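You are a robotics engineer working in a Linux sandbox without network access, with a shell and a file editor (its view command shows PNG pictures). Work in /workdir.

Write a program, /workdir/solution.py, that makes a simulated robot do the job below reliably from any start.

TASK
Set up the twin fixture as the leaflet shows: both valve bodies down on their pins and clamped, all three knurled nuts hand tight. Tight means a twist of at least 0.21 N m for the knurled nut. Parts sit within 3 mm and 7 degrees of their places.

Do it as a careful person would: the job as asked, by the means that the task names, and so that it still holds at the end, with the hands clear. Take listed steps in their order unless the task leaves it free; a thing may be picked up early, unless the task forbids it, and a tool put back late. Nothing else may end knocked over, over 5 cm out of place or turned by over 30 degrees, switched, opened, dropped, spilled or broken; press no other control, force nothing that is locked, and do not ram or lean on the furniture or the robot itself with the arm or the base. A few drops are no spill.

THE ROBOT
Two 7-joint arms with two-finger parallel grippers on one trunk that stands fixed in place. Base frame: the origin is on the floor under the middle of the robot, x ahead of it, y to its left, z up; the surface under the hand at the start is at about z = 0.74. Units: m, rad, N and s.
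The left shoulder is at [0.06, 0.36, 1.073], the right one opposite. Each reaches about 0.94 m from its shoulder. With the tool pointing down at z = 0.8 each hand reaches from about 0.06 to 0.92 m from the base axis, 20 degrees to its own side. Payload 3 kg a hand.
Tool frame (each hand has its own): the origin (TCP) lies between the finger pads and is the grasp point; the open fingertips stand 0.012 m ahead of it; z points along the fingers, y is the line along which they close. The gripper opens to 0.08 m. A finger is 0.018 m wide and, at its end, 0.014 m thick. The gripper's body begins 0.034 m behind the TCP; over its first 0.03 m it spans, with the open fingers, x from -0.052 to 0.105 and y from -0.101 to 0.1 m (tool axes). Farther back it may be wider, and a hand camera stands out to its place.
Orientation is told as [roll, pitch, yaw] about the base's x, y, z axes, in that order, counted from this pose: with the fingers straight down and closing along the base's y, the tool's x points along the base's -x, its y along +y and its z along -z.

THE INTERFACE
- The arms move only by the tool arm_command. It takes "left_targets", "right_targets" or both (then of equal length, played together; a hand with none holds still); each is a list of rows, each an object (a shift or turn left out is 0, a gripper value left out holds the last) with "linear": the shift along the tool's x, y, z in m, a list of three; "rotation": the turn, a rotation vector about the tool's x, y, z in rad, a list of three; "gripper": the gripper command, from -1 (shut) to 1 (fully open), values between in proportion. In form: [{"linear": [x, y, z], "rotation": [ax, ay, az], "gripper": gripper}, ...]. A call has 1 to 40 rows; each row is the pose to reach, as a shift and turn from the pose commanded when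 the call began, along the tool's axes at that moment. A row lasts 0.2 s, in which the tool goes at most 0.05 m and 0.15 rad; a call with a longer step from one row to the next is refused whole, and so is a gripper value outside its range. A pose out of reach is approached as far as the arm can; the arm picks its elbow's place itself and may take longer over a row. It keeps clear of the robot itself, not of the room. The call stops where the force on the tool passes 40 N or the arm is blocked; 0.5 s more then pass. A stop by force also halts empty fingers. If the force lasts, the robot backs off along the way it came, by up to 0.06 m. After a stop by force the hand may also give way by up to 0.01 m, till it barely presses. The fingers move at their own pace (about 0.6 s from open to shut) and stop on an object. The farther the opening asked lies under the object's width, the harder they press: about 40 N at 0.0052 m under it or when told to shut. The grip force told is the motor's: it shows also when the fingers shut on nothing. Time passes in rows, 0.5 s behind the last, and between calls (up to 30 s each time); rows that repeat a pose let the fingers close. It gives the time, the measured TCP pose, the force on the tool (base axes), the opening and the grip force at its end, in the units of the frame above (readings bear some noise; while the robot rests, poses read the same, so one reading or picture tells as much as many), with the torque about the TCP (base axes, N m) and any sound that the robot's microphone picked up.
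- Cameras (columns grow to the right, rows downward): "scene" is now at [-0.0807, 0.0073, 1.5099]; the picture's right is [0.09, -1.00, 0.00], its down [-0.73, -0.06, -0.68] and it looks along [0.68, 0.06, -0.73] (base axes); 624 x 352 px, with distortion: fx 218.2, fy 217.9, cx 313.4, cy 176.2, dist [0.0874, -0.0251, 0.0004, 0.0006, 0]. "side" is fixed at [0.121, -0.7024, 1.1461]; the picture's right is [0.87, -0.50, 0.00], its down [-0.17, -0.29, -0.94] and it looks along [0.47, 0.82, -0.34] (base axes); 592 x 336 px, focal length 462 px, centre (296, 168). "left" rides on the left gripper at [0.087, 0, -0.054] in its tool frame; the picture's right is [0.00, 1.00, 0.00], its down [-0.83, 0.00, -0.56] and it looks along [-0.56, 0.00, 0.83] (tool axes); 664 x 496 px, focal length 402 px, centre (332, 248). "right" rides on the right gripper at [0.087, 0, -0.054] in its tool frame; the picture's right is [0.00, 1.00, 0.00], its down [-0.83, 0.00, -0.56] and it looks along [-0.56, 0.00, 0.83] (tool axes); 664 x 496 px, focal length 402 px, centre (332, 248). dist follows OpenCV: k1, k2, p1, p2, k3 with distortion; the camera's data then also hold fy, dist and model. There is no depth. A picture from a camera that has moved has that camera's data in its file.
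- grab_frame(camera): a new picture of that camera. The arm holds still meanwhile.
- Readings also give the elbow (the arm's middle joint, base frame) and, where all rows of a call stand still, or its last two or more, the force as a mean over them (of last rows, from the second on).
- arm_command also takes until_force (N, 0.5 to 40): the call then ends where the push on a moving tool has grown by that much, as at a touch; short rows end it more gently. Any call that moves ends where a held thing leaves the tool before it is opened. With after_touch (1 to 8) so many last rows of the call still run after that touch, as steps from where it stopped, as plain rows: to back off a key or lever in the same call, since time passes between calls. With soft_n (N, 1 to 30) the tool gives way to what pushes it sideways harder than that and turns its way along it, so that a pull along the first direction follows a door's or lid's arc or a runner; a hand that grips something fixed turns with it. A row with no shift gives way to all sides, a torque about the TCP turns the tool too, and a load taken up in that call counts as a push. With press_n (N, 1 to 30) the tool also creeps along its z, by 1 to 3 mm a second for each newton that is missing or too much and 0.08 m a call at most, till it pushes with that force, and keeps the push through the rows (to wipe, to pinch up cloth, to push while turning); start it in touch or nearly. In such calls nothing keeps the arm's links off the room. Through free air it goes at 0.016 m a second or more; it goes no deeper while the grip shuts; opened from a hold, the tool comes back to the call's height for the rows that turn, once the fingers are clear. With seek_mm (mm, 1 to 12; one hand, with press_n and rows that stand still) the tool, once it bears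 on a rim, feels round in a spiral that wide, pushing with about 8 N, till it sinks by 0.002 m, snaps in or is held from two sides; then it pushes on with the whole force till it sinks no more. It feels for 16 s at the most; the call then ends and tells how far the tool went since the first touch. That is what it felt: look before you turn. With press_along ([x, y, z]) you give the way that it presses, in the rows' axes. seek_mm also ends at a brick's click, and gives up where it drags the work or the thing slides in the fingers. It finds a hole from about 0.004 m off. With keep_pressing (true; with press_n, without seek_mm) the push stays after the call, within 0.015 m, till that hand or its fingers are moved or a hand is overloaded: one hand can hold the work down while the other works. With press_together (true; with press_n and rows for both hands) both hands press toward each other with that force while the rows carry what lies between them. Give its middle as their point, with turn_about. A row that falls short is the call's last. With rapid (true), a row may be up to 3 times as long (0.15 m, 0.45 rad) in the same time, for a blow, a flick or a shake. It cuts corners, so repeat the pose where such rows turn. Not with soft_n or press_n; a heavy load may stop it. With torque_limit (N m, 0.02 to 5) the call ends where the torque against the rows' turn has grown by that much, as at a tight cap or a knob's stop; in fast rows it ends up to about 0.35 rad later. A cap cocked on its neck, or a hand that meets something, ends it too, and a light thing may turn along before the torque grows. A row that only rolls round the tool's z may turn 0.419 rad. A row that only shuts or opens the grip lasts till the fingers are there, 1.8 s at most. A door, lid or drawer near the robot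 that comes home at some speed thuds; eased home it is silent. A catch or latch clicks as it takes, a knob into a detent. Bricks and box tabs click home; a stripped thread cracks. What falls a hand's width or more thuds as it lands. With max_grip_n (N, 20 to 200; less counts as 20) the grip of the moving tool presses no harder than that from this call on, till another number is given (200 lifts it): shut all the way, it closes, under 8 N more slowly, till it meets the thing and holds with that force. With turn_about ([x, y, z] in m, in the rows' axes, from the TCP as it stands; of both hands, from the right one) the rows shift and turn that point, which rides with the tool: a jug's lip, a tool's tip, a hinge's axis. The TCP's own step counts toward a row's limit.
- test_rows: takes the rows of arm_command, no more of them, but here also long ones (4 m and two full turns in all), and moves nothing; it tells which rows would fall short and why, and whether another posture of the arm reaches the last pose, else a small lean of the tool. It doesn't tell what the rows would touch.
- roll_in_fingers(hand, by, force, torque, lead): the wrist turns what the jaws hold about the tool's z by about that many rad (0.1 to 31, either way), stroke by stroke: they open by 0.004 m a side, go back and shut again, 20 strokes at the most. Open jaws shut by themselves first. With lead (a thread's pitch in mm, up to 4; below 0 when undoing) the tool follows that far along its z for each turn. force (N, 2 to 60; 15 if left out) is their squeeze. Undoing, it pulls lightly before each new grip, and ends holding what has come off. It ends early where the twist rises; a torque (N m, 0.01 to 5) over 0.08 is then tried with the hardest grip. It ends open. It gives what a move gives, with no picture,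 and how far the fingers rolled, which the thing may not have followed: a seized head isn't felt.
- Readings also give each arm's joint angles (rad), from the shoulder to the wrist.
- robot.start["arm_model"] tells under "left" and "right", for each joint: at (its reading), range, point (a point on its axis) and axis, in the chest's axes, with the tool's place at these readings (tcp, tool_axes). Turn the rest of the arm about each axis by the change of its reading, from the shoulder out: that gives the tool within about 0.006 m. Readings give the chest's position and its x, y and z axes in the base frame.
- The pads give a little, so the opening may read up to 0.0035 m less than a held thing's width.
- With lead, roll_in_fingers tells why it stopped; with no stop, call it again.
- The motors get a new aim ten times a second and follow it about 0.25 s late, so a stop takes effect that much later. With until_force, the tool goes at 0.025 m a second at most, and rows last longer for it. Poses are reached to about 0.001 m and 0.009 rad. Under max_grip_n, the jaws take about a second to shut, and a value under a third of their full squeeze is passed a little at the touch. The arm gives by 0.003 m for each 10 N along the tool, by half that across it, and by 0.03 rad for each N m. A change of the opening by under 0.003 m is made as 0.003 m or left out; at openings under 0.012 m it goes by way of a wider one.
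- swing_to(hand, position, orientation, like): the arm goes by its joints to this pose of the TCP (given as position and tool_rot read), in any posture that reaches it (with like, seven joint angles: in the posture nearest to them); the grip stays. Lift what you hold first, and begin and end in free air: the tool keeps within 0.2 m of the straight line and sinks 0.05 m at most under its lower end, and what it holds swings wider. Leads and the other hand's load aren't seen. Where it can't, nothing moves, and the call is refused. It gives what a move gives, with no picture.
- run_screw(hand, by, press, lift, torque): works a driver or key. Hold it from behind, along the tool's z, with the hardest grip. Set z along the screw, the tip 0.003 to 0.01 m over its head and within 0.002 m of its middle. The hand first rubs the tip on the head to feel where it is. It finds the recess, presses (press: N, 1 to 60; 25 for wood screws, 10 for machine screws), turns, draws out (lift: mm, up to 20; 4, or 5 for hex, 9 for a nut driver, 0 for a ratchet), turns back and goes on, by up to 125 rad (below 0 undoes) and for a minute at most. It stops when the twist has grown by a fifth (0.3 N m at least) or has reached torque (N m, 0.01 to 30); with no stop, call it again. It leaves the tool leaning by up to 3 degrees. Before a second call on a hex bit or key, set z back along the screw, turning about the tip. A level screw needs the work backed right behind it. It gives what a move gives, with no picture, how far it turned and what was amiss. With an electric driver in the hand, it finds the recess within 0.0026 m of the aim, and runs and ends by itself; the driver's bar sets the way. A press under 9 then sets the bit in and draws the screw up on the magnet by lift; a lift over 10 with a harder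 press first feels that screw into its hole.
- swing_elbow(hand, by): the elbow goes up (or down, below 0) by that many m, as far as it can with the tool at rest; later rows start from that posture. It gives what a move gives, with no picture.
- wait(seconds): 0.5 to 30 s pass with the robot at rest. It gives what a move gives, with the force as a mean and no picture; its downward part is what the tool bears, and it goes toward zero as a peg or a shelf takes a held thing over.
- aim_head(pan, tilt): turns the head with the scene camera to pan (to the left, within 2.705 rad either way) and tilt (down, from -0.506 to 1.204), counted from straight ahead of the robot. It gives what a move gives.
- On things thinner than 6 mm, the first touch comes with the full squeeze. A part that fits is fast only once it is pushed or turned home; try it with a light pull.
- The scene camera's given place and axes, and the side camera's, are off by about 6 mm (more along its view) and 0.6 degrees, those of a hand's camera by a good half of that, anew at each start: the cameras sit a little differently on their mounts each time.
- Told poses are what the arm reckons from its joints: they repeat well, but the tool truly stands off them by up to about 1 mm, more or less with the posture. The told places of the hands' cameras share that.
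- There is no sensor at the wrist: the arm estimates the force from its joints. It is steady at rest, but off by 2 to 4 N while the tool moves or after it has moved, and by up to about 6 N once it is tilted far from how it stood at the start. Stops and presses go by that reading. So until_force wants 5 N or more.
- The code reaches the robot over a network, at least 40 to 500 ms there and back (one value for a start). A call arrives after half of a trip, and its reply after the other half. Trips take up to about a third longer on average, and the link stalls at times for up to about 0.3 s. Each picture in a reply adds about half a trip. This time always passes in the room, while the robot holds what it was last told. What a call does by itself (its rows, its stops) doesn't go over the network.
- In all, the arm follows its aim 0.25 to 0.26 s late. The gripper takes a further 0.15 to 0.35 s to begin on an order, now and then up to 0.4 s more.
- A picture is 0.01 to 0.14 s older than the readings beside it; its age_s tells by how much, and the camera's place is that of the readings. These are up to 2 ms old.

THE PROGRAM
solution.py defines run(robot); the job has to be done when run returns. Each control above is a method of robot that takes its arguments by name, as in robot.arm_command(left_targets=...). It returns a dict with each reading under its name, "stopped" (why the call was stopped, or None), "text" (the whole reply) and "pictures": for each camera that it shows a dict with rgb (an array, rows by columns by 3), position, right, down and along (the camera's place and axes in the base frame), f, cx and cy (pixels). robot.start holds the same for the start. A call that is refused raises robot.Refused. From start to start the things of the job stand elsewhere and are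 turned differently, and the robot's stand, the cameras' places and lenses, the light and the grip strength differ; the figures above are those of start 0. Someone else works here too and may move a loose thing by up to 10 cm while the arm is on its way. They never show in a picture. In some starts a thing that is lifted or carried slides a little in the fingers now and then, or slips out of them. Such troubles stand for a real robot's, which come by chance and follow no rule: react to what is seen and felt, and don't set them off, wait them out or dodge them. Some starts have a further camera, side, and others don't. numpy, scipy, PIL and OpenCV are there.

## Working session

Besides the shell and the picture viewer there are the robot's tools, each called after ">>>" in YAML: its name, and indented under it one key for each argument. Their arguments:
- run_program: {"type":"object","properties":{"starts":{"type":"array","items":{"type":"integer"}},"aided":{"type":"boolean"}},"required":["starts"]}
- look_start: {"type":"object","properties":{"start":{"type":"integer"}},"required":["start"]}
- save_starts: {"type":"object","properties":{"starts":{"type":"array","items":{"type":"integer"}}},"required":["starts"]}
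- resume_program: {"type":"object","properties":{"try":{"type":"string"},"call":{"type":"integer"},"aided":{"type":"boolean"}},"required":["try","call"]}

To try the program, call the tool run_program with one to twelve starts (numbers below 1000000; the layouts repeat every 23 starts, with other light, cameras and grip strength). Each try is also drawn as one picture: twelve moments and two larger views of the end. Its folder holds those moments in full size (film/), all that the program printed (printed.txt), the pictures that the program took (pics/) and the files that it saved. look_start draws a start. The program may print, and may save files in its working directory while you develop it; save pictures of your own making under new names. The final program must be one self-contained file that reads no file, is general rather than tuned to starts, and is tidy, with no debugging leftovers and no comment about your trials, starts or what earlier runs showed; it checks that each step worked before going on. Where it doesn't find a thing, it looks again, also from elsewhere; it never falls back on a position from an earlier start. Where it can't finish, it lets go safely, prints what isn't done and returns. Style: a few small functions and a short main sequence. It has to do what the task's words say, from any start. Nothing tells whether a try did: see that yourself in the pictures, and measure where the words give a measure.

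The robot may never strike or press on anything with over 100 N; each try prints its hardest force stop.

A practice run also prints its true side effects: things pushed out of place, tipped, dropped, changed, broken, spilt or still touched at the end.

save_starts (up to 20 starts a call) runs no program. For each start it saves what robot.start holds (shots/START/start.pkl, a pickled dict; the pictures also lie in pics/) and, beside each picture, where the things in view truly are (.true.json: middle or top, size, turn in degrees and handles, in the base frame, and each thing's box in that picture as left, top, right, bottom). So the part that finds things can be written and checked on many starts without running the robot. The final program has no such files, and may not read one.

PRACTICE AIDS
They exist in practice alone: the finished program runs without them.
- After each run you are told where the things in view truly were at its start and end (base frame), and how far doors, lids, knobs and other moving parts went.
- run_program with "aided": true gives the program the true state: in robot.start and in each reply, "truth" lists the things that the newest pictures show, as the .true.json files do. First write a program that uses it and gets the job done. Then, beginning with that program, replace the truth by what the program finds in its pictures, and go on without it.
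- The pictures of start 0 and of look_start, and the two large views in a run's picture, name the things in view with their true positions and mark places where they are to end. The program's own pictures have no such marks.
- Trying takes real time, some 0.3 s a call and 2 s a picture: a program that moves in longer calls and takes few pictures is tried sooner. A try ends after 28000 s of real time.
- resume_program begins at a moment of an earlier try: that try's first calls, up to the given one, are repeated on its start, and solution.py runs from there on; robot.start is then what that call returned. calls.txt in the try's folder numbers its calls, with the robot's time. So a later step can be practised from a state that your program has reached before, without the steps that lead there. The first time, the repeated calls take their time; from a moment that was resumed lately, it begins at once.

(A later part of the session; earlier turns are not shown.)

View /workdir/tmp/m4.png

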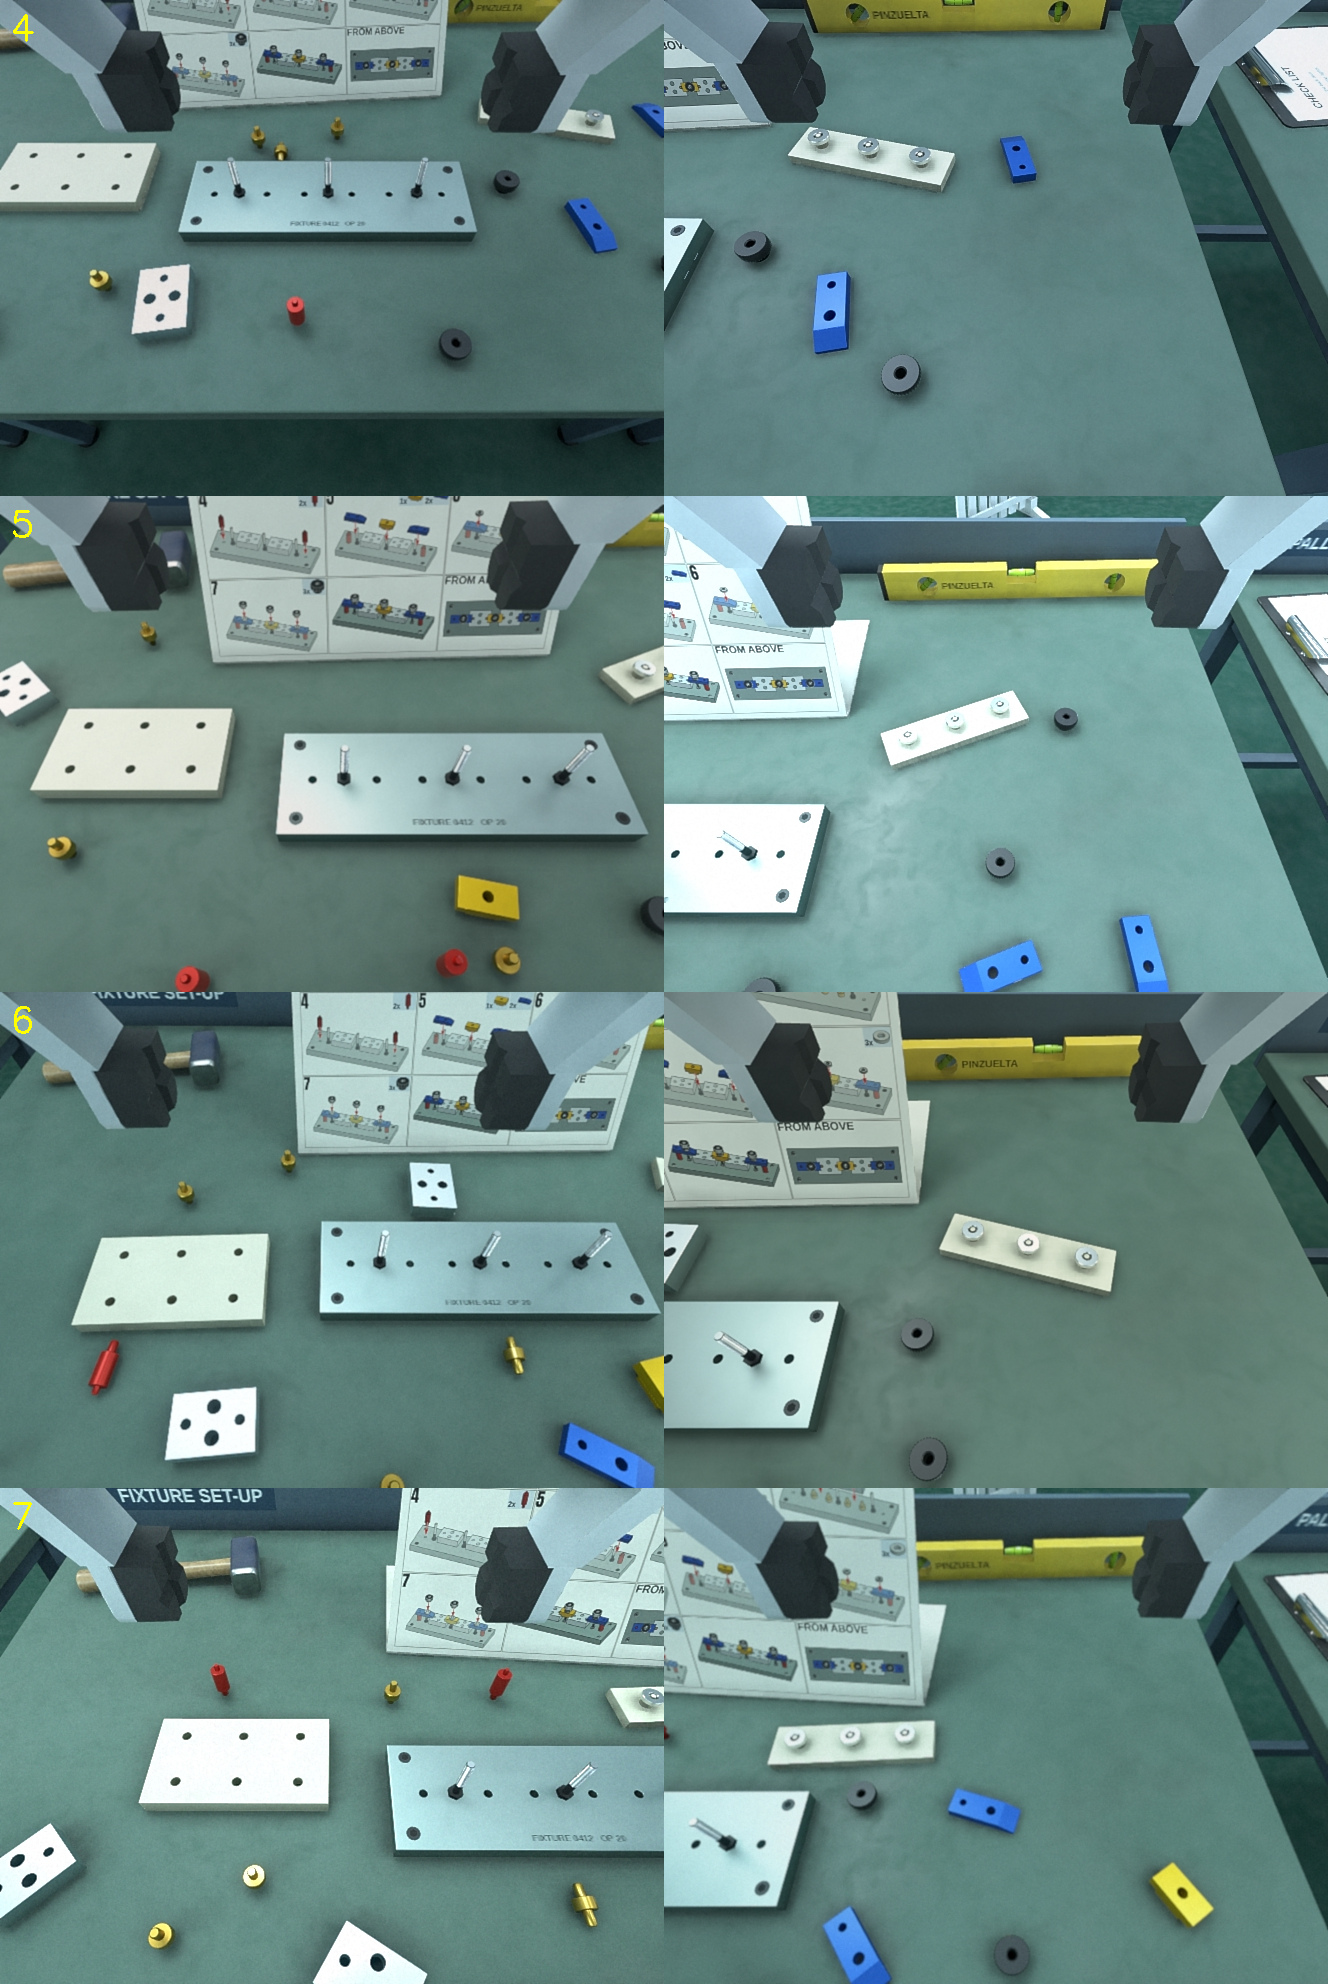

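```bash
cd /workdir; cat > lib0.py <<'E'
import numpy as np, cv2, pickle
from scipy.spatial.transform import Rotation as Rot
R0=np.diag([-1.,1,-1])
def rot_of(rpy): return Rot.from_euler('xyz',rpy).as_matrix()@R0
class Arm:
    def __init__(s,robot,name):
        s.r=robot;s.n=name;s.last=robot.start
        s.p=np.array(robot.start[name+'_position']);s.R=rot_of(robot.start[name+'_tool_rot'])
    def go(s,p,R=None,grip=None,step=0.045,hold=0,**kw):
        p=np.array(p,float);R=s.R if R is None else R
        d=s.R.T@(p-s.p); rv=Rot.from_matrix(s.R.T@R).as_rotvec()
        n=int(max(1,np.ceil(np.linalg.norm(d)/step),np.ceil(np.linalg.norm(rv)/0.14)))
        rows=[{'linear':list(d*(i+1)/n),'rotation':list(rv*(i+1)/n)} for i in range(n)]
        rows+= [dict(rows[-1]) for _ in range(hold)]
        if grip is not None:
            for r in rows:r['gripper']=grip
        o=s.r.arm_command(**{s.n+'_targets':rows},**kw)
        s.last=o
        if o['stopped']:
            s.p=np.array(o[s.n+'_position']);s.R=rot_of(o[s.n+'_tool_rot'])
        else: s.p=p;s.R=R
        return o
E
cat lib0.py > solution.py; cat >> solution.py <<'E'
def run(robot):
    L=Arm(robot,'left');Rr=Arm(robot,'right')
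    print(dir(robot))
    o=Rr.go([0.45,-0.35,1.05])
    print(o['text'],o.keys(),o['pictures'].keys())
    for p,pit in (([0.62,0.12,1.02],-0.5),([0.70,0.17,0.99],-0.5),([0.70,0.05,0.99],-0.5),([0.72,0.17,0.92],-0.5),([0.72,0.05,0.92],-0.5),([0.70,0.11,0.87],-0.5)):
        o=L.go(p,rot_of([0,pit,0]))
        print(o['text'])
        o=robot.grab_frame(camera='left')
    print(o['text'],o.keys())
E
```

```text
(no output)
```

>>> run_program:
  starts: [0]
  aided: true

```text
start 0: the program ran to its end; ended at 11 s after 13 calls; force stops 0; side effects: none; picture: runs/004_start0/film.png
truly, at the start (base frame, m): locating pin middle [0.449, 0.426, 0.757], turned -53.0 degrees; locating pin middle [0.574, 0.574, 0.757], turned -28.0 degrees; locating pin middle [0.435, -0.022, 0.757], turned 67.0 degrees; locating pin middle [0.49, 0.129, 0.757], turned 22.0 degrees; heel post middle [0.549, 0.28, 0.764], turned 95.0 degrees; valve body middle [0.522, 0.422, 0.75], turned 156.0 degrees; strap clamp middle [0.901, -0.158, 0.746], turned 54.0 degrees; heel post middle [0.704, 0.264, 0.764], turned 153.0 degrees; valve body middle [0.492, 0.203, 0.75], turned 110.0 degrees; strap clamp middle [0.498, -0.101, 0.746], turned -109.0 degrees; bridge clamp middle [0.827, -0.228, 0.748], turned -83.0 degrees; thick washer middle [0.695, -0.198, 0.763], turned -73.0 degrees; thick washer middle [0.712, -0.256, 0.763], turned -73.0 degrees; thick washer middle [0.729, -0.313, 0.763], turned -73.0 degrees; knurled nut middle [0.536, 0.087, 0.749], turned 170.0 degrees; knurled nut middle [0.483, -0.243, 0.749], turned 94.0 degrees
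truly, at the end (base frame, m): locating pin middle [0.449, 0.426, 0.757], turned -53.0 degrees; locating pin middle [0.574, 0.574, 0.757], turned -28.0 degrees; locating pin middle [0.435, -0.022, 0.757], turned 67.0 degrees; locating pin middle [0.49, 0.129, 0.757], turned 22.0 degrees; heel post middle [0.549, 0.28, 0.764], turned 95.0 degrees; valve body middle [0.522, 0.422, 0.75], turned 156.0 degrees; strap clamp middle [0.901, -0.158, 0.746], turned 54.0 degrees; heel post middle [0.704, 0.264, 0.764], turned 153.0 degrees; valve body middle [0.492, 0.203, 0.75], turned 110.0 degrees; strap clamp middle [0.498, -0.101, 0.746], turned -109.0 degrees; bridge clamp middle [0.827, -0.228, 0.748], turned -83.0 degrees; thick washer middle [0.695, -0.198, 0.763], turned -73.0 degrees; thick washer middle [0.712, -0.256, 0.763], turned -73.0 degrees; thick washer middle [0.729, -0.313, 0.763], turned -73.0 degrees; knurled nut middle [0.536, 0.087, 0.749], turned 170.0 degrees; knurled nut middle [0.483, -0.243, 0.749], turned 94.0 degrees
]
clock: 7.4
left_position: [0.7191, 0.1698, 0.92]
left_tool_rot: [0.0, -0.501, -0.005]
left_force: [0.3, -0.4, 0.2]
left_wrist_torque: [0.17, 0.23, 0.05]
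left_width: 0.0799
left_finger_force: 0.1
left_joint angles: [0.194, 0.468, 0.054, 1.993, -0.616, 0.234, 0.801]
left_elbow: [0.271, 0.3139, 1.3179]
right_position: [0.4496, -0.3497, 1.0501]
right_tool_rot: [0.0, 0.0, 0.0]
right_force: [-1.0, -0.1, -0.2]
right_wrist_torque: [0.16, -0.09, 0.04]
right_width: 0.0799
right_finger_force: 0.0
right_joint angles: [0.154, -0.464, -0.122, 2.595, -0.065, 1.009, 0.08]
right_elbow: [-0.0059, -0.38, 1.3919]
left joints allow a turn about the tool's z of: [4.712, -2.443]
chest position: [-0.0001, -0.0001, 1.073]
chest axes: [[1.0, 0.0, 0.0001], [0.0, 1.0, 0.0001], [-0.0001, -0.0001, 1.0]]
head pan, tilt: [0.087, 0.822]
clock: 8.7
left_position: [0.7202, 0.0502, 0.9203]
left_tool_rot: [0.003, -0.498, -0.002]
left_force: [-1.2, 0.8, 0.2]
left_wrist_torque: [-0.01, 0.2, -0.06]
left_width: 0.0799
left_finger_force: 0.0
left_joint angles: [0.401, 0.574, 0.037, 1.789, -0.623, 0.387, 0.962]
left_elbow: [0.281, 0.2631, 1.293]
right_position: [0.4498, -0.3496, 1.0501]
right_tool_rot: [0.0, 0.0, 0.0]
right_force: [-0.3, -0.2, -0.5]
right_wrist_torque: [0.14, -0.11, 0.09]
right_width: 0.0799
right_finger_force: 0.1
right_joint angles: [0.154, -0.463, -0.122, 2.595, -0.065, 1.009, 0.08]
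right_elbow: [-0.0059, -0.38, 1.3919]
left joints allow a turn about the tool's z of: [4.887, -2.094]
chest position: [-0.0, 0.0002, 1.073]
chest axes: [[1.0, 0.0, 0.0], [0.0, 1.0, -0.0002], [0.0, 0.0002, 1.0]]
head pan, tilt: [0.087, 0.822]
clock: 10.6
left_position: [0.7007, 0.11, 0.8696]
left_tool_rot: [0.002, -0.499, -0.002]
left_force: [-0.7, 1.0, -0.2]
left_wrist_torque: [-0.13, 0.11, -0.1]
left_width: 0.0799
left_finger_force: 0.1
left_joint angles: [0.372, 0.574, -0.044, 1.944, -0.75, 0.204, 1.047]
left_elbow: [0.286, 0.2759, 1.294]
right_position: [0.4499, -0.3495, 1.0501]
right_tool_rot: [0.0, 0.0, 0.0]
right_force: [0.1, 0.0, -1.0]
right_wrist_torque: [0.13, 0.04, 0.02]
right_width: 0.0799
right_finger_force: 0.0
right_joint angles: [0.154, -0.463, -0.122, 2.595, -0.065, 1.009, 0.08]
right_elbow: [-0.0059, -0.38, 1.3919]
left joints allow a turn about the tool's z of: [4.887, -2.269]
chest position: [-0.0, 0.0002, 1.073]
chest axes: [[1.0, 0.0, 0.0], [0.0, 1.0, -0.0003], [0.0, 0.0003, 1.0]]
head pan, tilt: [0.087, 0.822]
taken dict_keys(['stopped', 'text', 'taken', 'truth', 'pictures'])
```

```bash
cd /workdir; ls runs/004_start0 runs/004_start0/pics; head -30 runs/004_start0/printed.txt; cat runs/004_start0/calls.txt; cat > mm.py <<'E'
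import cv2,numpy as np,sys
def mont(files,out,cols=2,rot=True,scale=1):
    ims=[cv2.imread(f) for f in files]
    if rot: ims=[cv2.rotate(i,cv2.ROTATE_180) for i in ims]
    for f,i in zip(files,ims): cv2.putText(i,f.split('/')[-1],(5,15),0,0.5,(0,255,255),1)
    while len(ims)%cols: ims.append(np.zeros_like(ims[0]))
    im=np.vstack([np.hstack(ims[i:i+cols]) for i in range(0,len(ims),cols)])
    if scale!=1: im=cv2.resize(im,None,fx=scale,fy=scale,interpolation=cv2.INTER_AREA if scale<1 else cv2.INTER_CUBIC)
    cv2.imwrite(out,im)
if __name__=='__main__':
    mont(sys.argv[3:],'tmp/o.png',int(sys.argv[1]),scale=float(sys.argv[2]))
E
python3 mm.py 2 1 $(ls runs/004_start0/pics/*left.png | tail -6)
```

```text
runs/004_start0:
calls.txt
film
film.png
pics
printed.txt
solution.py

runs/004_start0/pics:
000_left.json
000_left.png
000_right.json
000_right.png
000_scene.json
000_scene.png
000_side.json
000_side.png
003_left.json
003_left.png
005_left.json
005_left.png
008_left.json
008_left.png
010_left.json
010_left.png
012_left.json
012_left.png
014_left.json
014_left.png
['Refused', '__class__', '__delattr__', '__dict__', '__dir__', '__doc__', '__eq__', '__firstlineno__', '__format__', '__ge__', '__getattr__', '__getattribute__', '__getstate__', '__gt__', '__hash__', '__init__', '__init_subclass__', '__le__', '__lt__', '__module__', '__ne__', '__new__', '__reduce__', '__reduce_ex__', '__repr__', '__setattr__', '__sizeof__', '__static_attributes__', '__str__', '__subclasshook__', '__weakref__', '_answer', '_n', 'start']
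clock: 1.6
left_position: [0.4836, 0.1779, 1.058]
left_tool_rot: [0.0, 0.0, 0.0]
left_force: [-0.3, 0.5, -0.2]
left_wrist_torque: [0.13, 0.16, -0.03]
left_width: 0.0799
left_finger_force: 0.1
left_joint angles: [0.272, -0.246, 0.129, 2.375, 0.037, 1.011, 0.377]
left_elbow: [0.0599, 0.3492, 1.3992]
right_position: [0.4489, -0.3497, 1.0499]
right_tool_rot: [0.003, 0.0, 0.0]
right_force: [0.4, 0.9, -0.3]
right_wrist_torque: [0.04, 0.16, 0.0]
right_width: 0.0799
right_finger_force: 0.1
right_joint angles: [0.155, -0.466, -0.124, 2.599, -0.063, 1.007, 0.077]
right_elbow: [-0.007, -0.381, 1.3921]
right joints allow a turn about the tool's z of: [2.967, -4.538]
chest position: [-0.0, 0.0001, 1.073]
chest axes: [[1.0, 0.0, 0.0], [0.0, 1.0, -0.0001], [0.0, 0.0001, 1.0]]
head pan, tilt: [0.087, 0.822] dict_keys(['stopped', 'text', 'clock', 'left_position', 'left_tool_rot', 'left_force', 'left_wrist_torque', 'left_width', 'left_finger_force', 'left_joint angles', 'left_elbow', 'right_position', 'right_tool_rot', 'right_force', 'right_wrist_torque', 'right_width', 'right_finger_force', 'right_joint angles', 'right_elbow', "right joints allow a turn about the tool's z of", 'chest position', 'chest axes', 'head pan, tilt', 'truth', 'pictures']) dict_keys([])
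clock: 3.2
left_position: [0.6195, 0.1198, 1.0194]
left_tool_rot: [0.002, -0.499, -0.003]
left_force: [-1.3, 0.4, 0.3]
left_wrist_torque: [0.02, 0.17, 0.0]
left_width: 0.0799
left_finger_force: 0.1
left_joint angles: [0.23, 0.093, 0.173, 2.243, -0.552, 0.394, 0.866]
1 1.6 s arm_command
2 3.2 s arm_command
3 3.3 s grab_frame
4 4.5 s arm_command
5 4.6 s grab_frame
6 5.9 s arm_command
7 5.9 s grab_frame
8 7.4 s arm_command
9 7.5 s grab_frame
10 8.7 s arm_command
11 8.8 s grab_frame
12 10.6 s arm_command
13 10.7 s grab_frame
```

View /workdir/tmp/o.png

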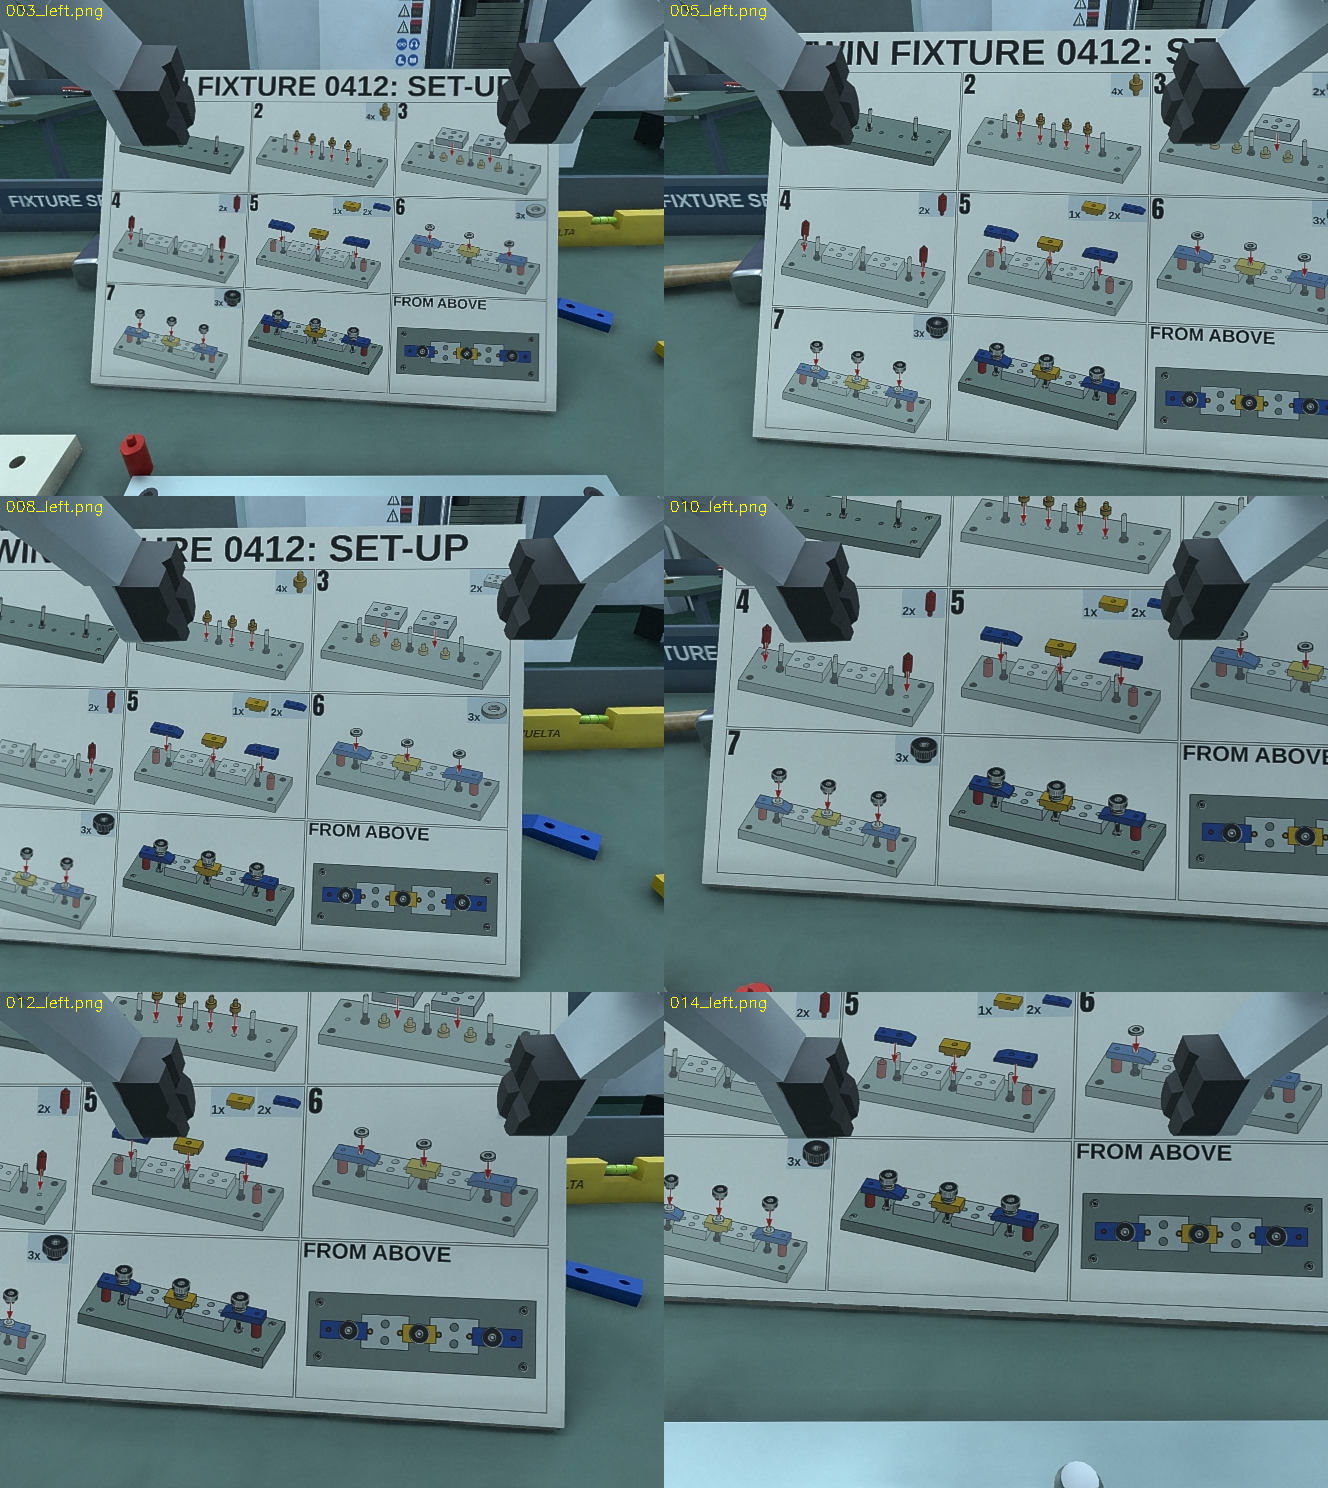

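```bash
cd /workdir; python3 - <<'E'
import cv2,numpy as np
def c(f,x0,y0,x1,y1,s):
    i=cv2.rotate(cv2.imread('runs/004_start0/pics/'+f),cv2.ROTATE_180)[y0:y1,x0:x1]
    return cv2.resize(i,(660,420),interpolation=cv2.INTER_CUBIC)
a=[c('014_left.png',165,160,405,312,3),c('014_left.png',410,165,664,326,3),c('014_left.png',170,0,410,152,3),c('010_left.png',60,90,290,236,3),c('005_left.png',295,70,480,188,3),c('008_left.png',315,75,510,199,3)]
cv2.imwrite('tmp/o.png',np.vstack([np.hstack(a[i:i+2]) for i in (0,2,4)]))
E
cat lib0.py > solution.py; cat >> solution.py <<'E'
def view(A,robot,target,dist,pit,yaw=0):
    R=rot_of([0,pit,yaw])
    along=R@np.array([-0.5628,0,0.8266])
    cam=np.array(target)-along*dist
    p=cam-R@np.array([0.087,0,-0.054])
    print(A.n,target,p.round(3))
    if p[2]<0.83: print('too low');return
    o=A.go(p,R,hold=1)
    if o['stopped']:print(o['stopped'])
    robot.grab_frame(camera=A.n)
def run(robot):
    L=Arm(robot,'left');Rr=Arm(robot,'right')
    Rr.go([0.45,-0.35,1.05])
    view(L,robot,[0.49,0.129,0.757],0.17,0.0)
    view(L,robot,[0.49,0.129,0.757],0.19,-0.3)
    view(L,robot,[0.492,0.203,0.75],0.19,0.0)
    view(L,robot,[0.549,0.28,0.764],0.19,-0.3)
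    view(L,robot,[0.536,0.087,0.749],0.19,-0.3)
    view(L,robot,[0.65,0.2,0.76],0.22,-0.3)
    view(L,robot,[0.65,0.1,0.76],0.22,-0.3)
    view(L,robot,[0.65,0.1,0.76],0.30,0.3)
    L.go([0.45,0.35,1.05],rot_of([0,0,0]))
    view(Rr,robot,[0.498,-0.101,0.746],0.19,0.0)
    view(Rr,robot,[0.498,-0.101,0.746],0.21,-0.35,-0.33)
    view(Rr,robot,[0.712,-0.256,0.763],0.18,0.0)
    view(Rr,robot,[0.712,-0.256,0.763],0.2,-0.35)
    view(Rr,robot,[0.827,-0.228,0.748],0.19,0.0)
    view(Rr,robot,[0.827,-0.228,0.748],0.22,-0.35,0.1)
E
```

```text
(no output)
```

View /workdir/tmp/o.png

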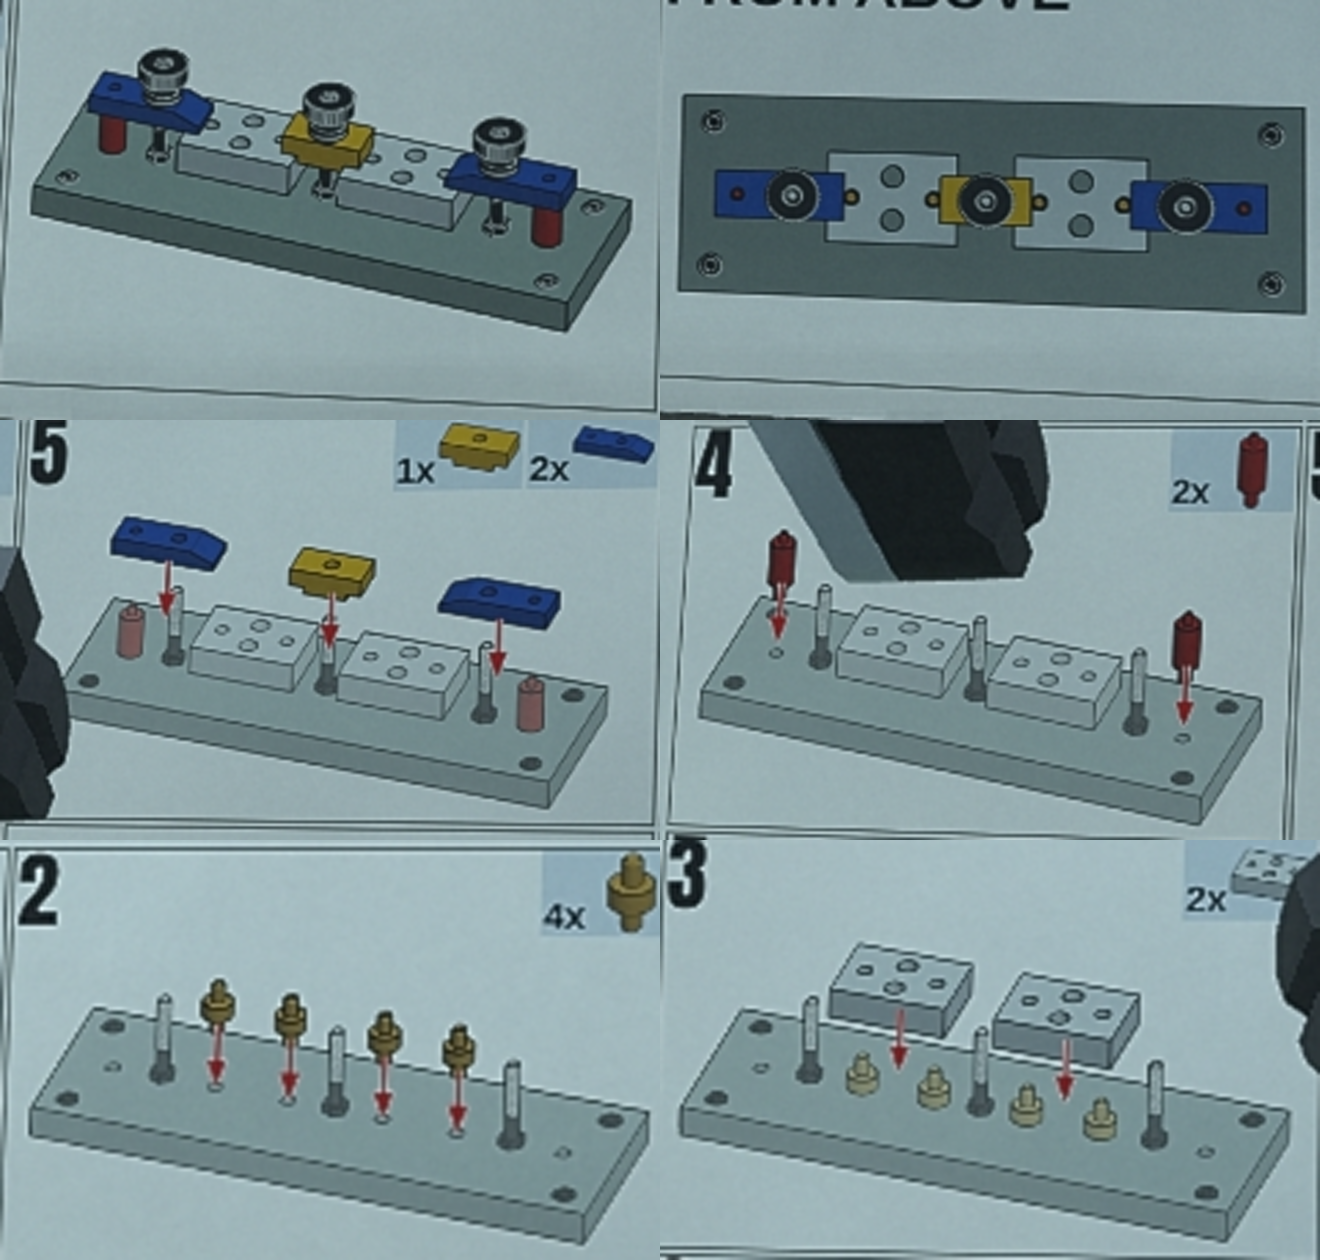

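>>> run_program:
  starts: [0]
  aided: true

```text
start 0: the program ran to its end; ended at 31 s after 30 calls; force stops 0; side effects: none; picture: runs/005_start0/film.png
truly, at the start (base frame, m): locating pin middle [0.449, 0.426, 0.757], turned -53.0 degrees; locating pin middle [0.574, 0.574, 0.757], turned -28.0 degrees; locating pin middle [0.435, -0.022, 0.757], turned 67.0 degrees; locating pin middle [0.49, 0.129, 0.757], turned 22.0 degrees; heel post middle [0.549, 0.28, 0.764], turned 95.0 degrees; valve body middle [0.522, 0.422, 0.75], turned 156.0 degrees; strap clamp middle [0.901, -0.158, 0.746], turned 54.0 degrees; heel post middle [0.704, 0.264, 0.764], turned 153.0 degrees; valve body middle [0.492, 0.203, 0.75], turned 110.0 degrees; strap clamp middle [0.498, -0.101, 0.746], turned -109.0 degrees; bridge clamp middle [0.827, -0.228, 0.748], turned -83.0 degrees; thick washer middle [0.695, -0.198, 0.763], turned -73.0 degrees; thick washer middle [0.712, -0.256, 0.763], turned -73.0 degrees; thick washer middle [0.729, -0.313, 0.763], turned -73.0 degrees; knurled nut middle [0.536, 0.087, 0.749], turned 170.0 degrees; knurled nut middle [0.483, -0.243, 0.749], turned 94.0 degrees
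truly, at the end (base frame, m): locating pin middle [0.449, 0.426, 0.757], turned -53.0 degrees; locating pin middle [0.574, 0.574, 0.757], turned -28.0 degrees; locating pin middle [0.435, -0.022, 0.757], turned 67.0 degrees; locating pin middle [0.49, 0.129, 0.757], turned 22.0 degrees; heel post middle [0.549, 0.28, 0.764], turned 95.0 degrees; valve body middle [0.522, 0.422, 0.75], turned 156.0 degrees; strap clamp middle [0.901, -0.158, 0.746], turned 54.0 degrees; heel post middle [0.704, 0.264, 0.764], turned 153.0 degrees; valve body middle [0.492, 0.203, 0.75], turned 110.0 degrees; strap clamp middle [0.498, -0.101, 0.746], turned -109.0 degrees; bridge clamp middle [0.827, -0.228, 0.748], turned -83.0 degrees; thick washer middle [0.695, -0.198, 0.763], turned -73.0 degrees; thick washer middle [0.712, -0.256, 0.763], turned -73.0 degrees; thick washer middle [0.729, -0.313, 0.763], turned -73.0 degrees; knurled nut middle [0.536, 0.087, 0.749], turned 170.0 degrees; knurled nut middle [0.483, -0.243, 0.749], turned 94.0 degrees
left [0.49, 0.129, 0.757] [0.481 0.129 0.844]
left [0.49, 0.129, 0.757] [0.441 0.129 0.85 ]
left [0.492, 0.203, 0.75] [0.472 0.203 0.853]
left [0.549, 0.28, 0.764] [0.5   0.28  0.857]
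left [0.536, 0.087, 0.749] [0.487 0.087 0.842]
left [0.65, 0.2, 0.76] [0.577 0.2   0.871]
left [0.65, 0.1, 0.76] [0.577 0.1   0.871]
left [0.65, 0.1, 0.76] [0.629 0.1   0.97 ]
right [0.498, -0.101, 0.746] [ 0.478 -0.101  0.849]
right [0.498, -0.101, 0.746] [ 0.431 -0.078  0.848]
right [0.712, -0.256, 0.763] [ 0.698 -0.256  0.858]
right [0.712, -0.256, 0.763] [ 0.65  -0.256  0.859]
right [0.827, -0.228, 0.748] [ 0.807 -0.228  0.851]
right [0.827, -0.228, 0.748] [ 0.749 -0.236  0.855]
```

```bash
cd /workdir; ls runs/005_start0/pics/*.png; python3 mm.py 2 1 $(ls runs/005_start0/pics/*left.png | tail -8); cp tmp/o.png tmp/o1.png;  python3 mm.py 2 1 $(ls runs/005_start0/pics/*right.png | tail -6)
```

```text
runs/005_start0/pics/000_left.png
runs/005_start0/pics/000_right.png
runs/005_start0/pics/000_scene.png
runs/005_start0/pics/000_side.png
runs/005_start0/pics/003_left.png
runs/005_start0/pics/006_left.png
runs/005_start0/pics/008_left.png
runs/005_start0/pics/010_left.png
runs/005_start0/pics/013_left.png
runs/005_start0/pics/015_left.png
runs/005_start0/pics/017_left.png
runs/005_start0/pics/020_left.png
runs/005_start0/pics/024_right.png
runs/005_start0/pics/026_right.png
runs/005_start0/pics/028_right.png
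runs/005_start0/pics/031_right.png
runs/005_start0/pics/033_right.png
runs/005_start0/pics/035_right.png
```

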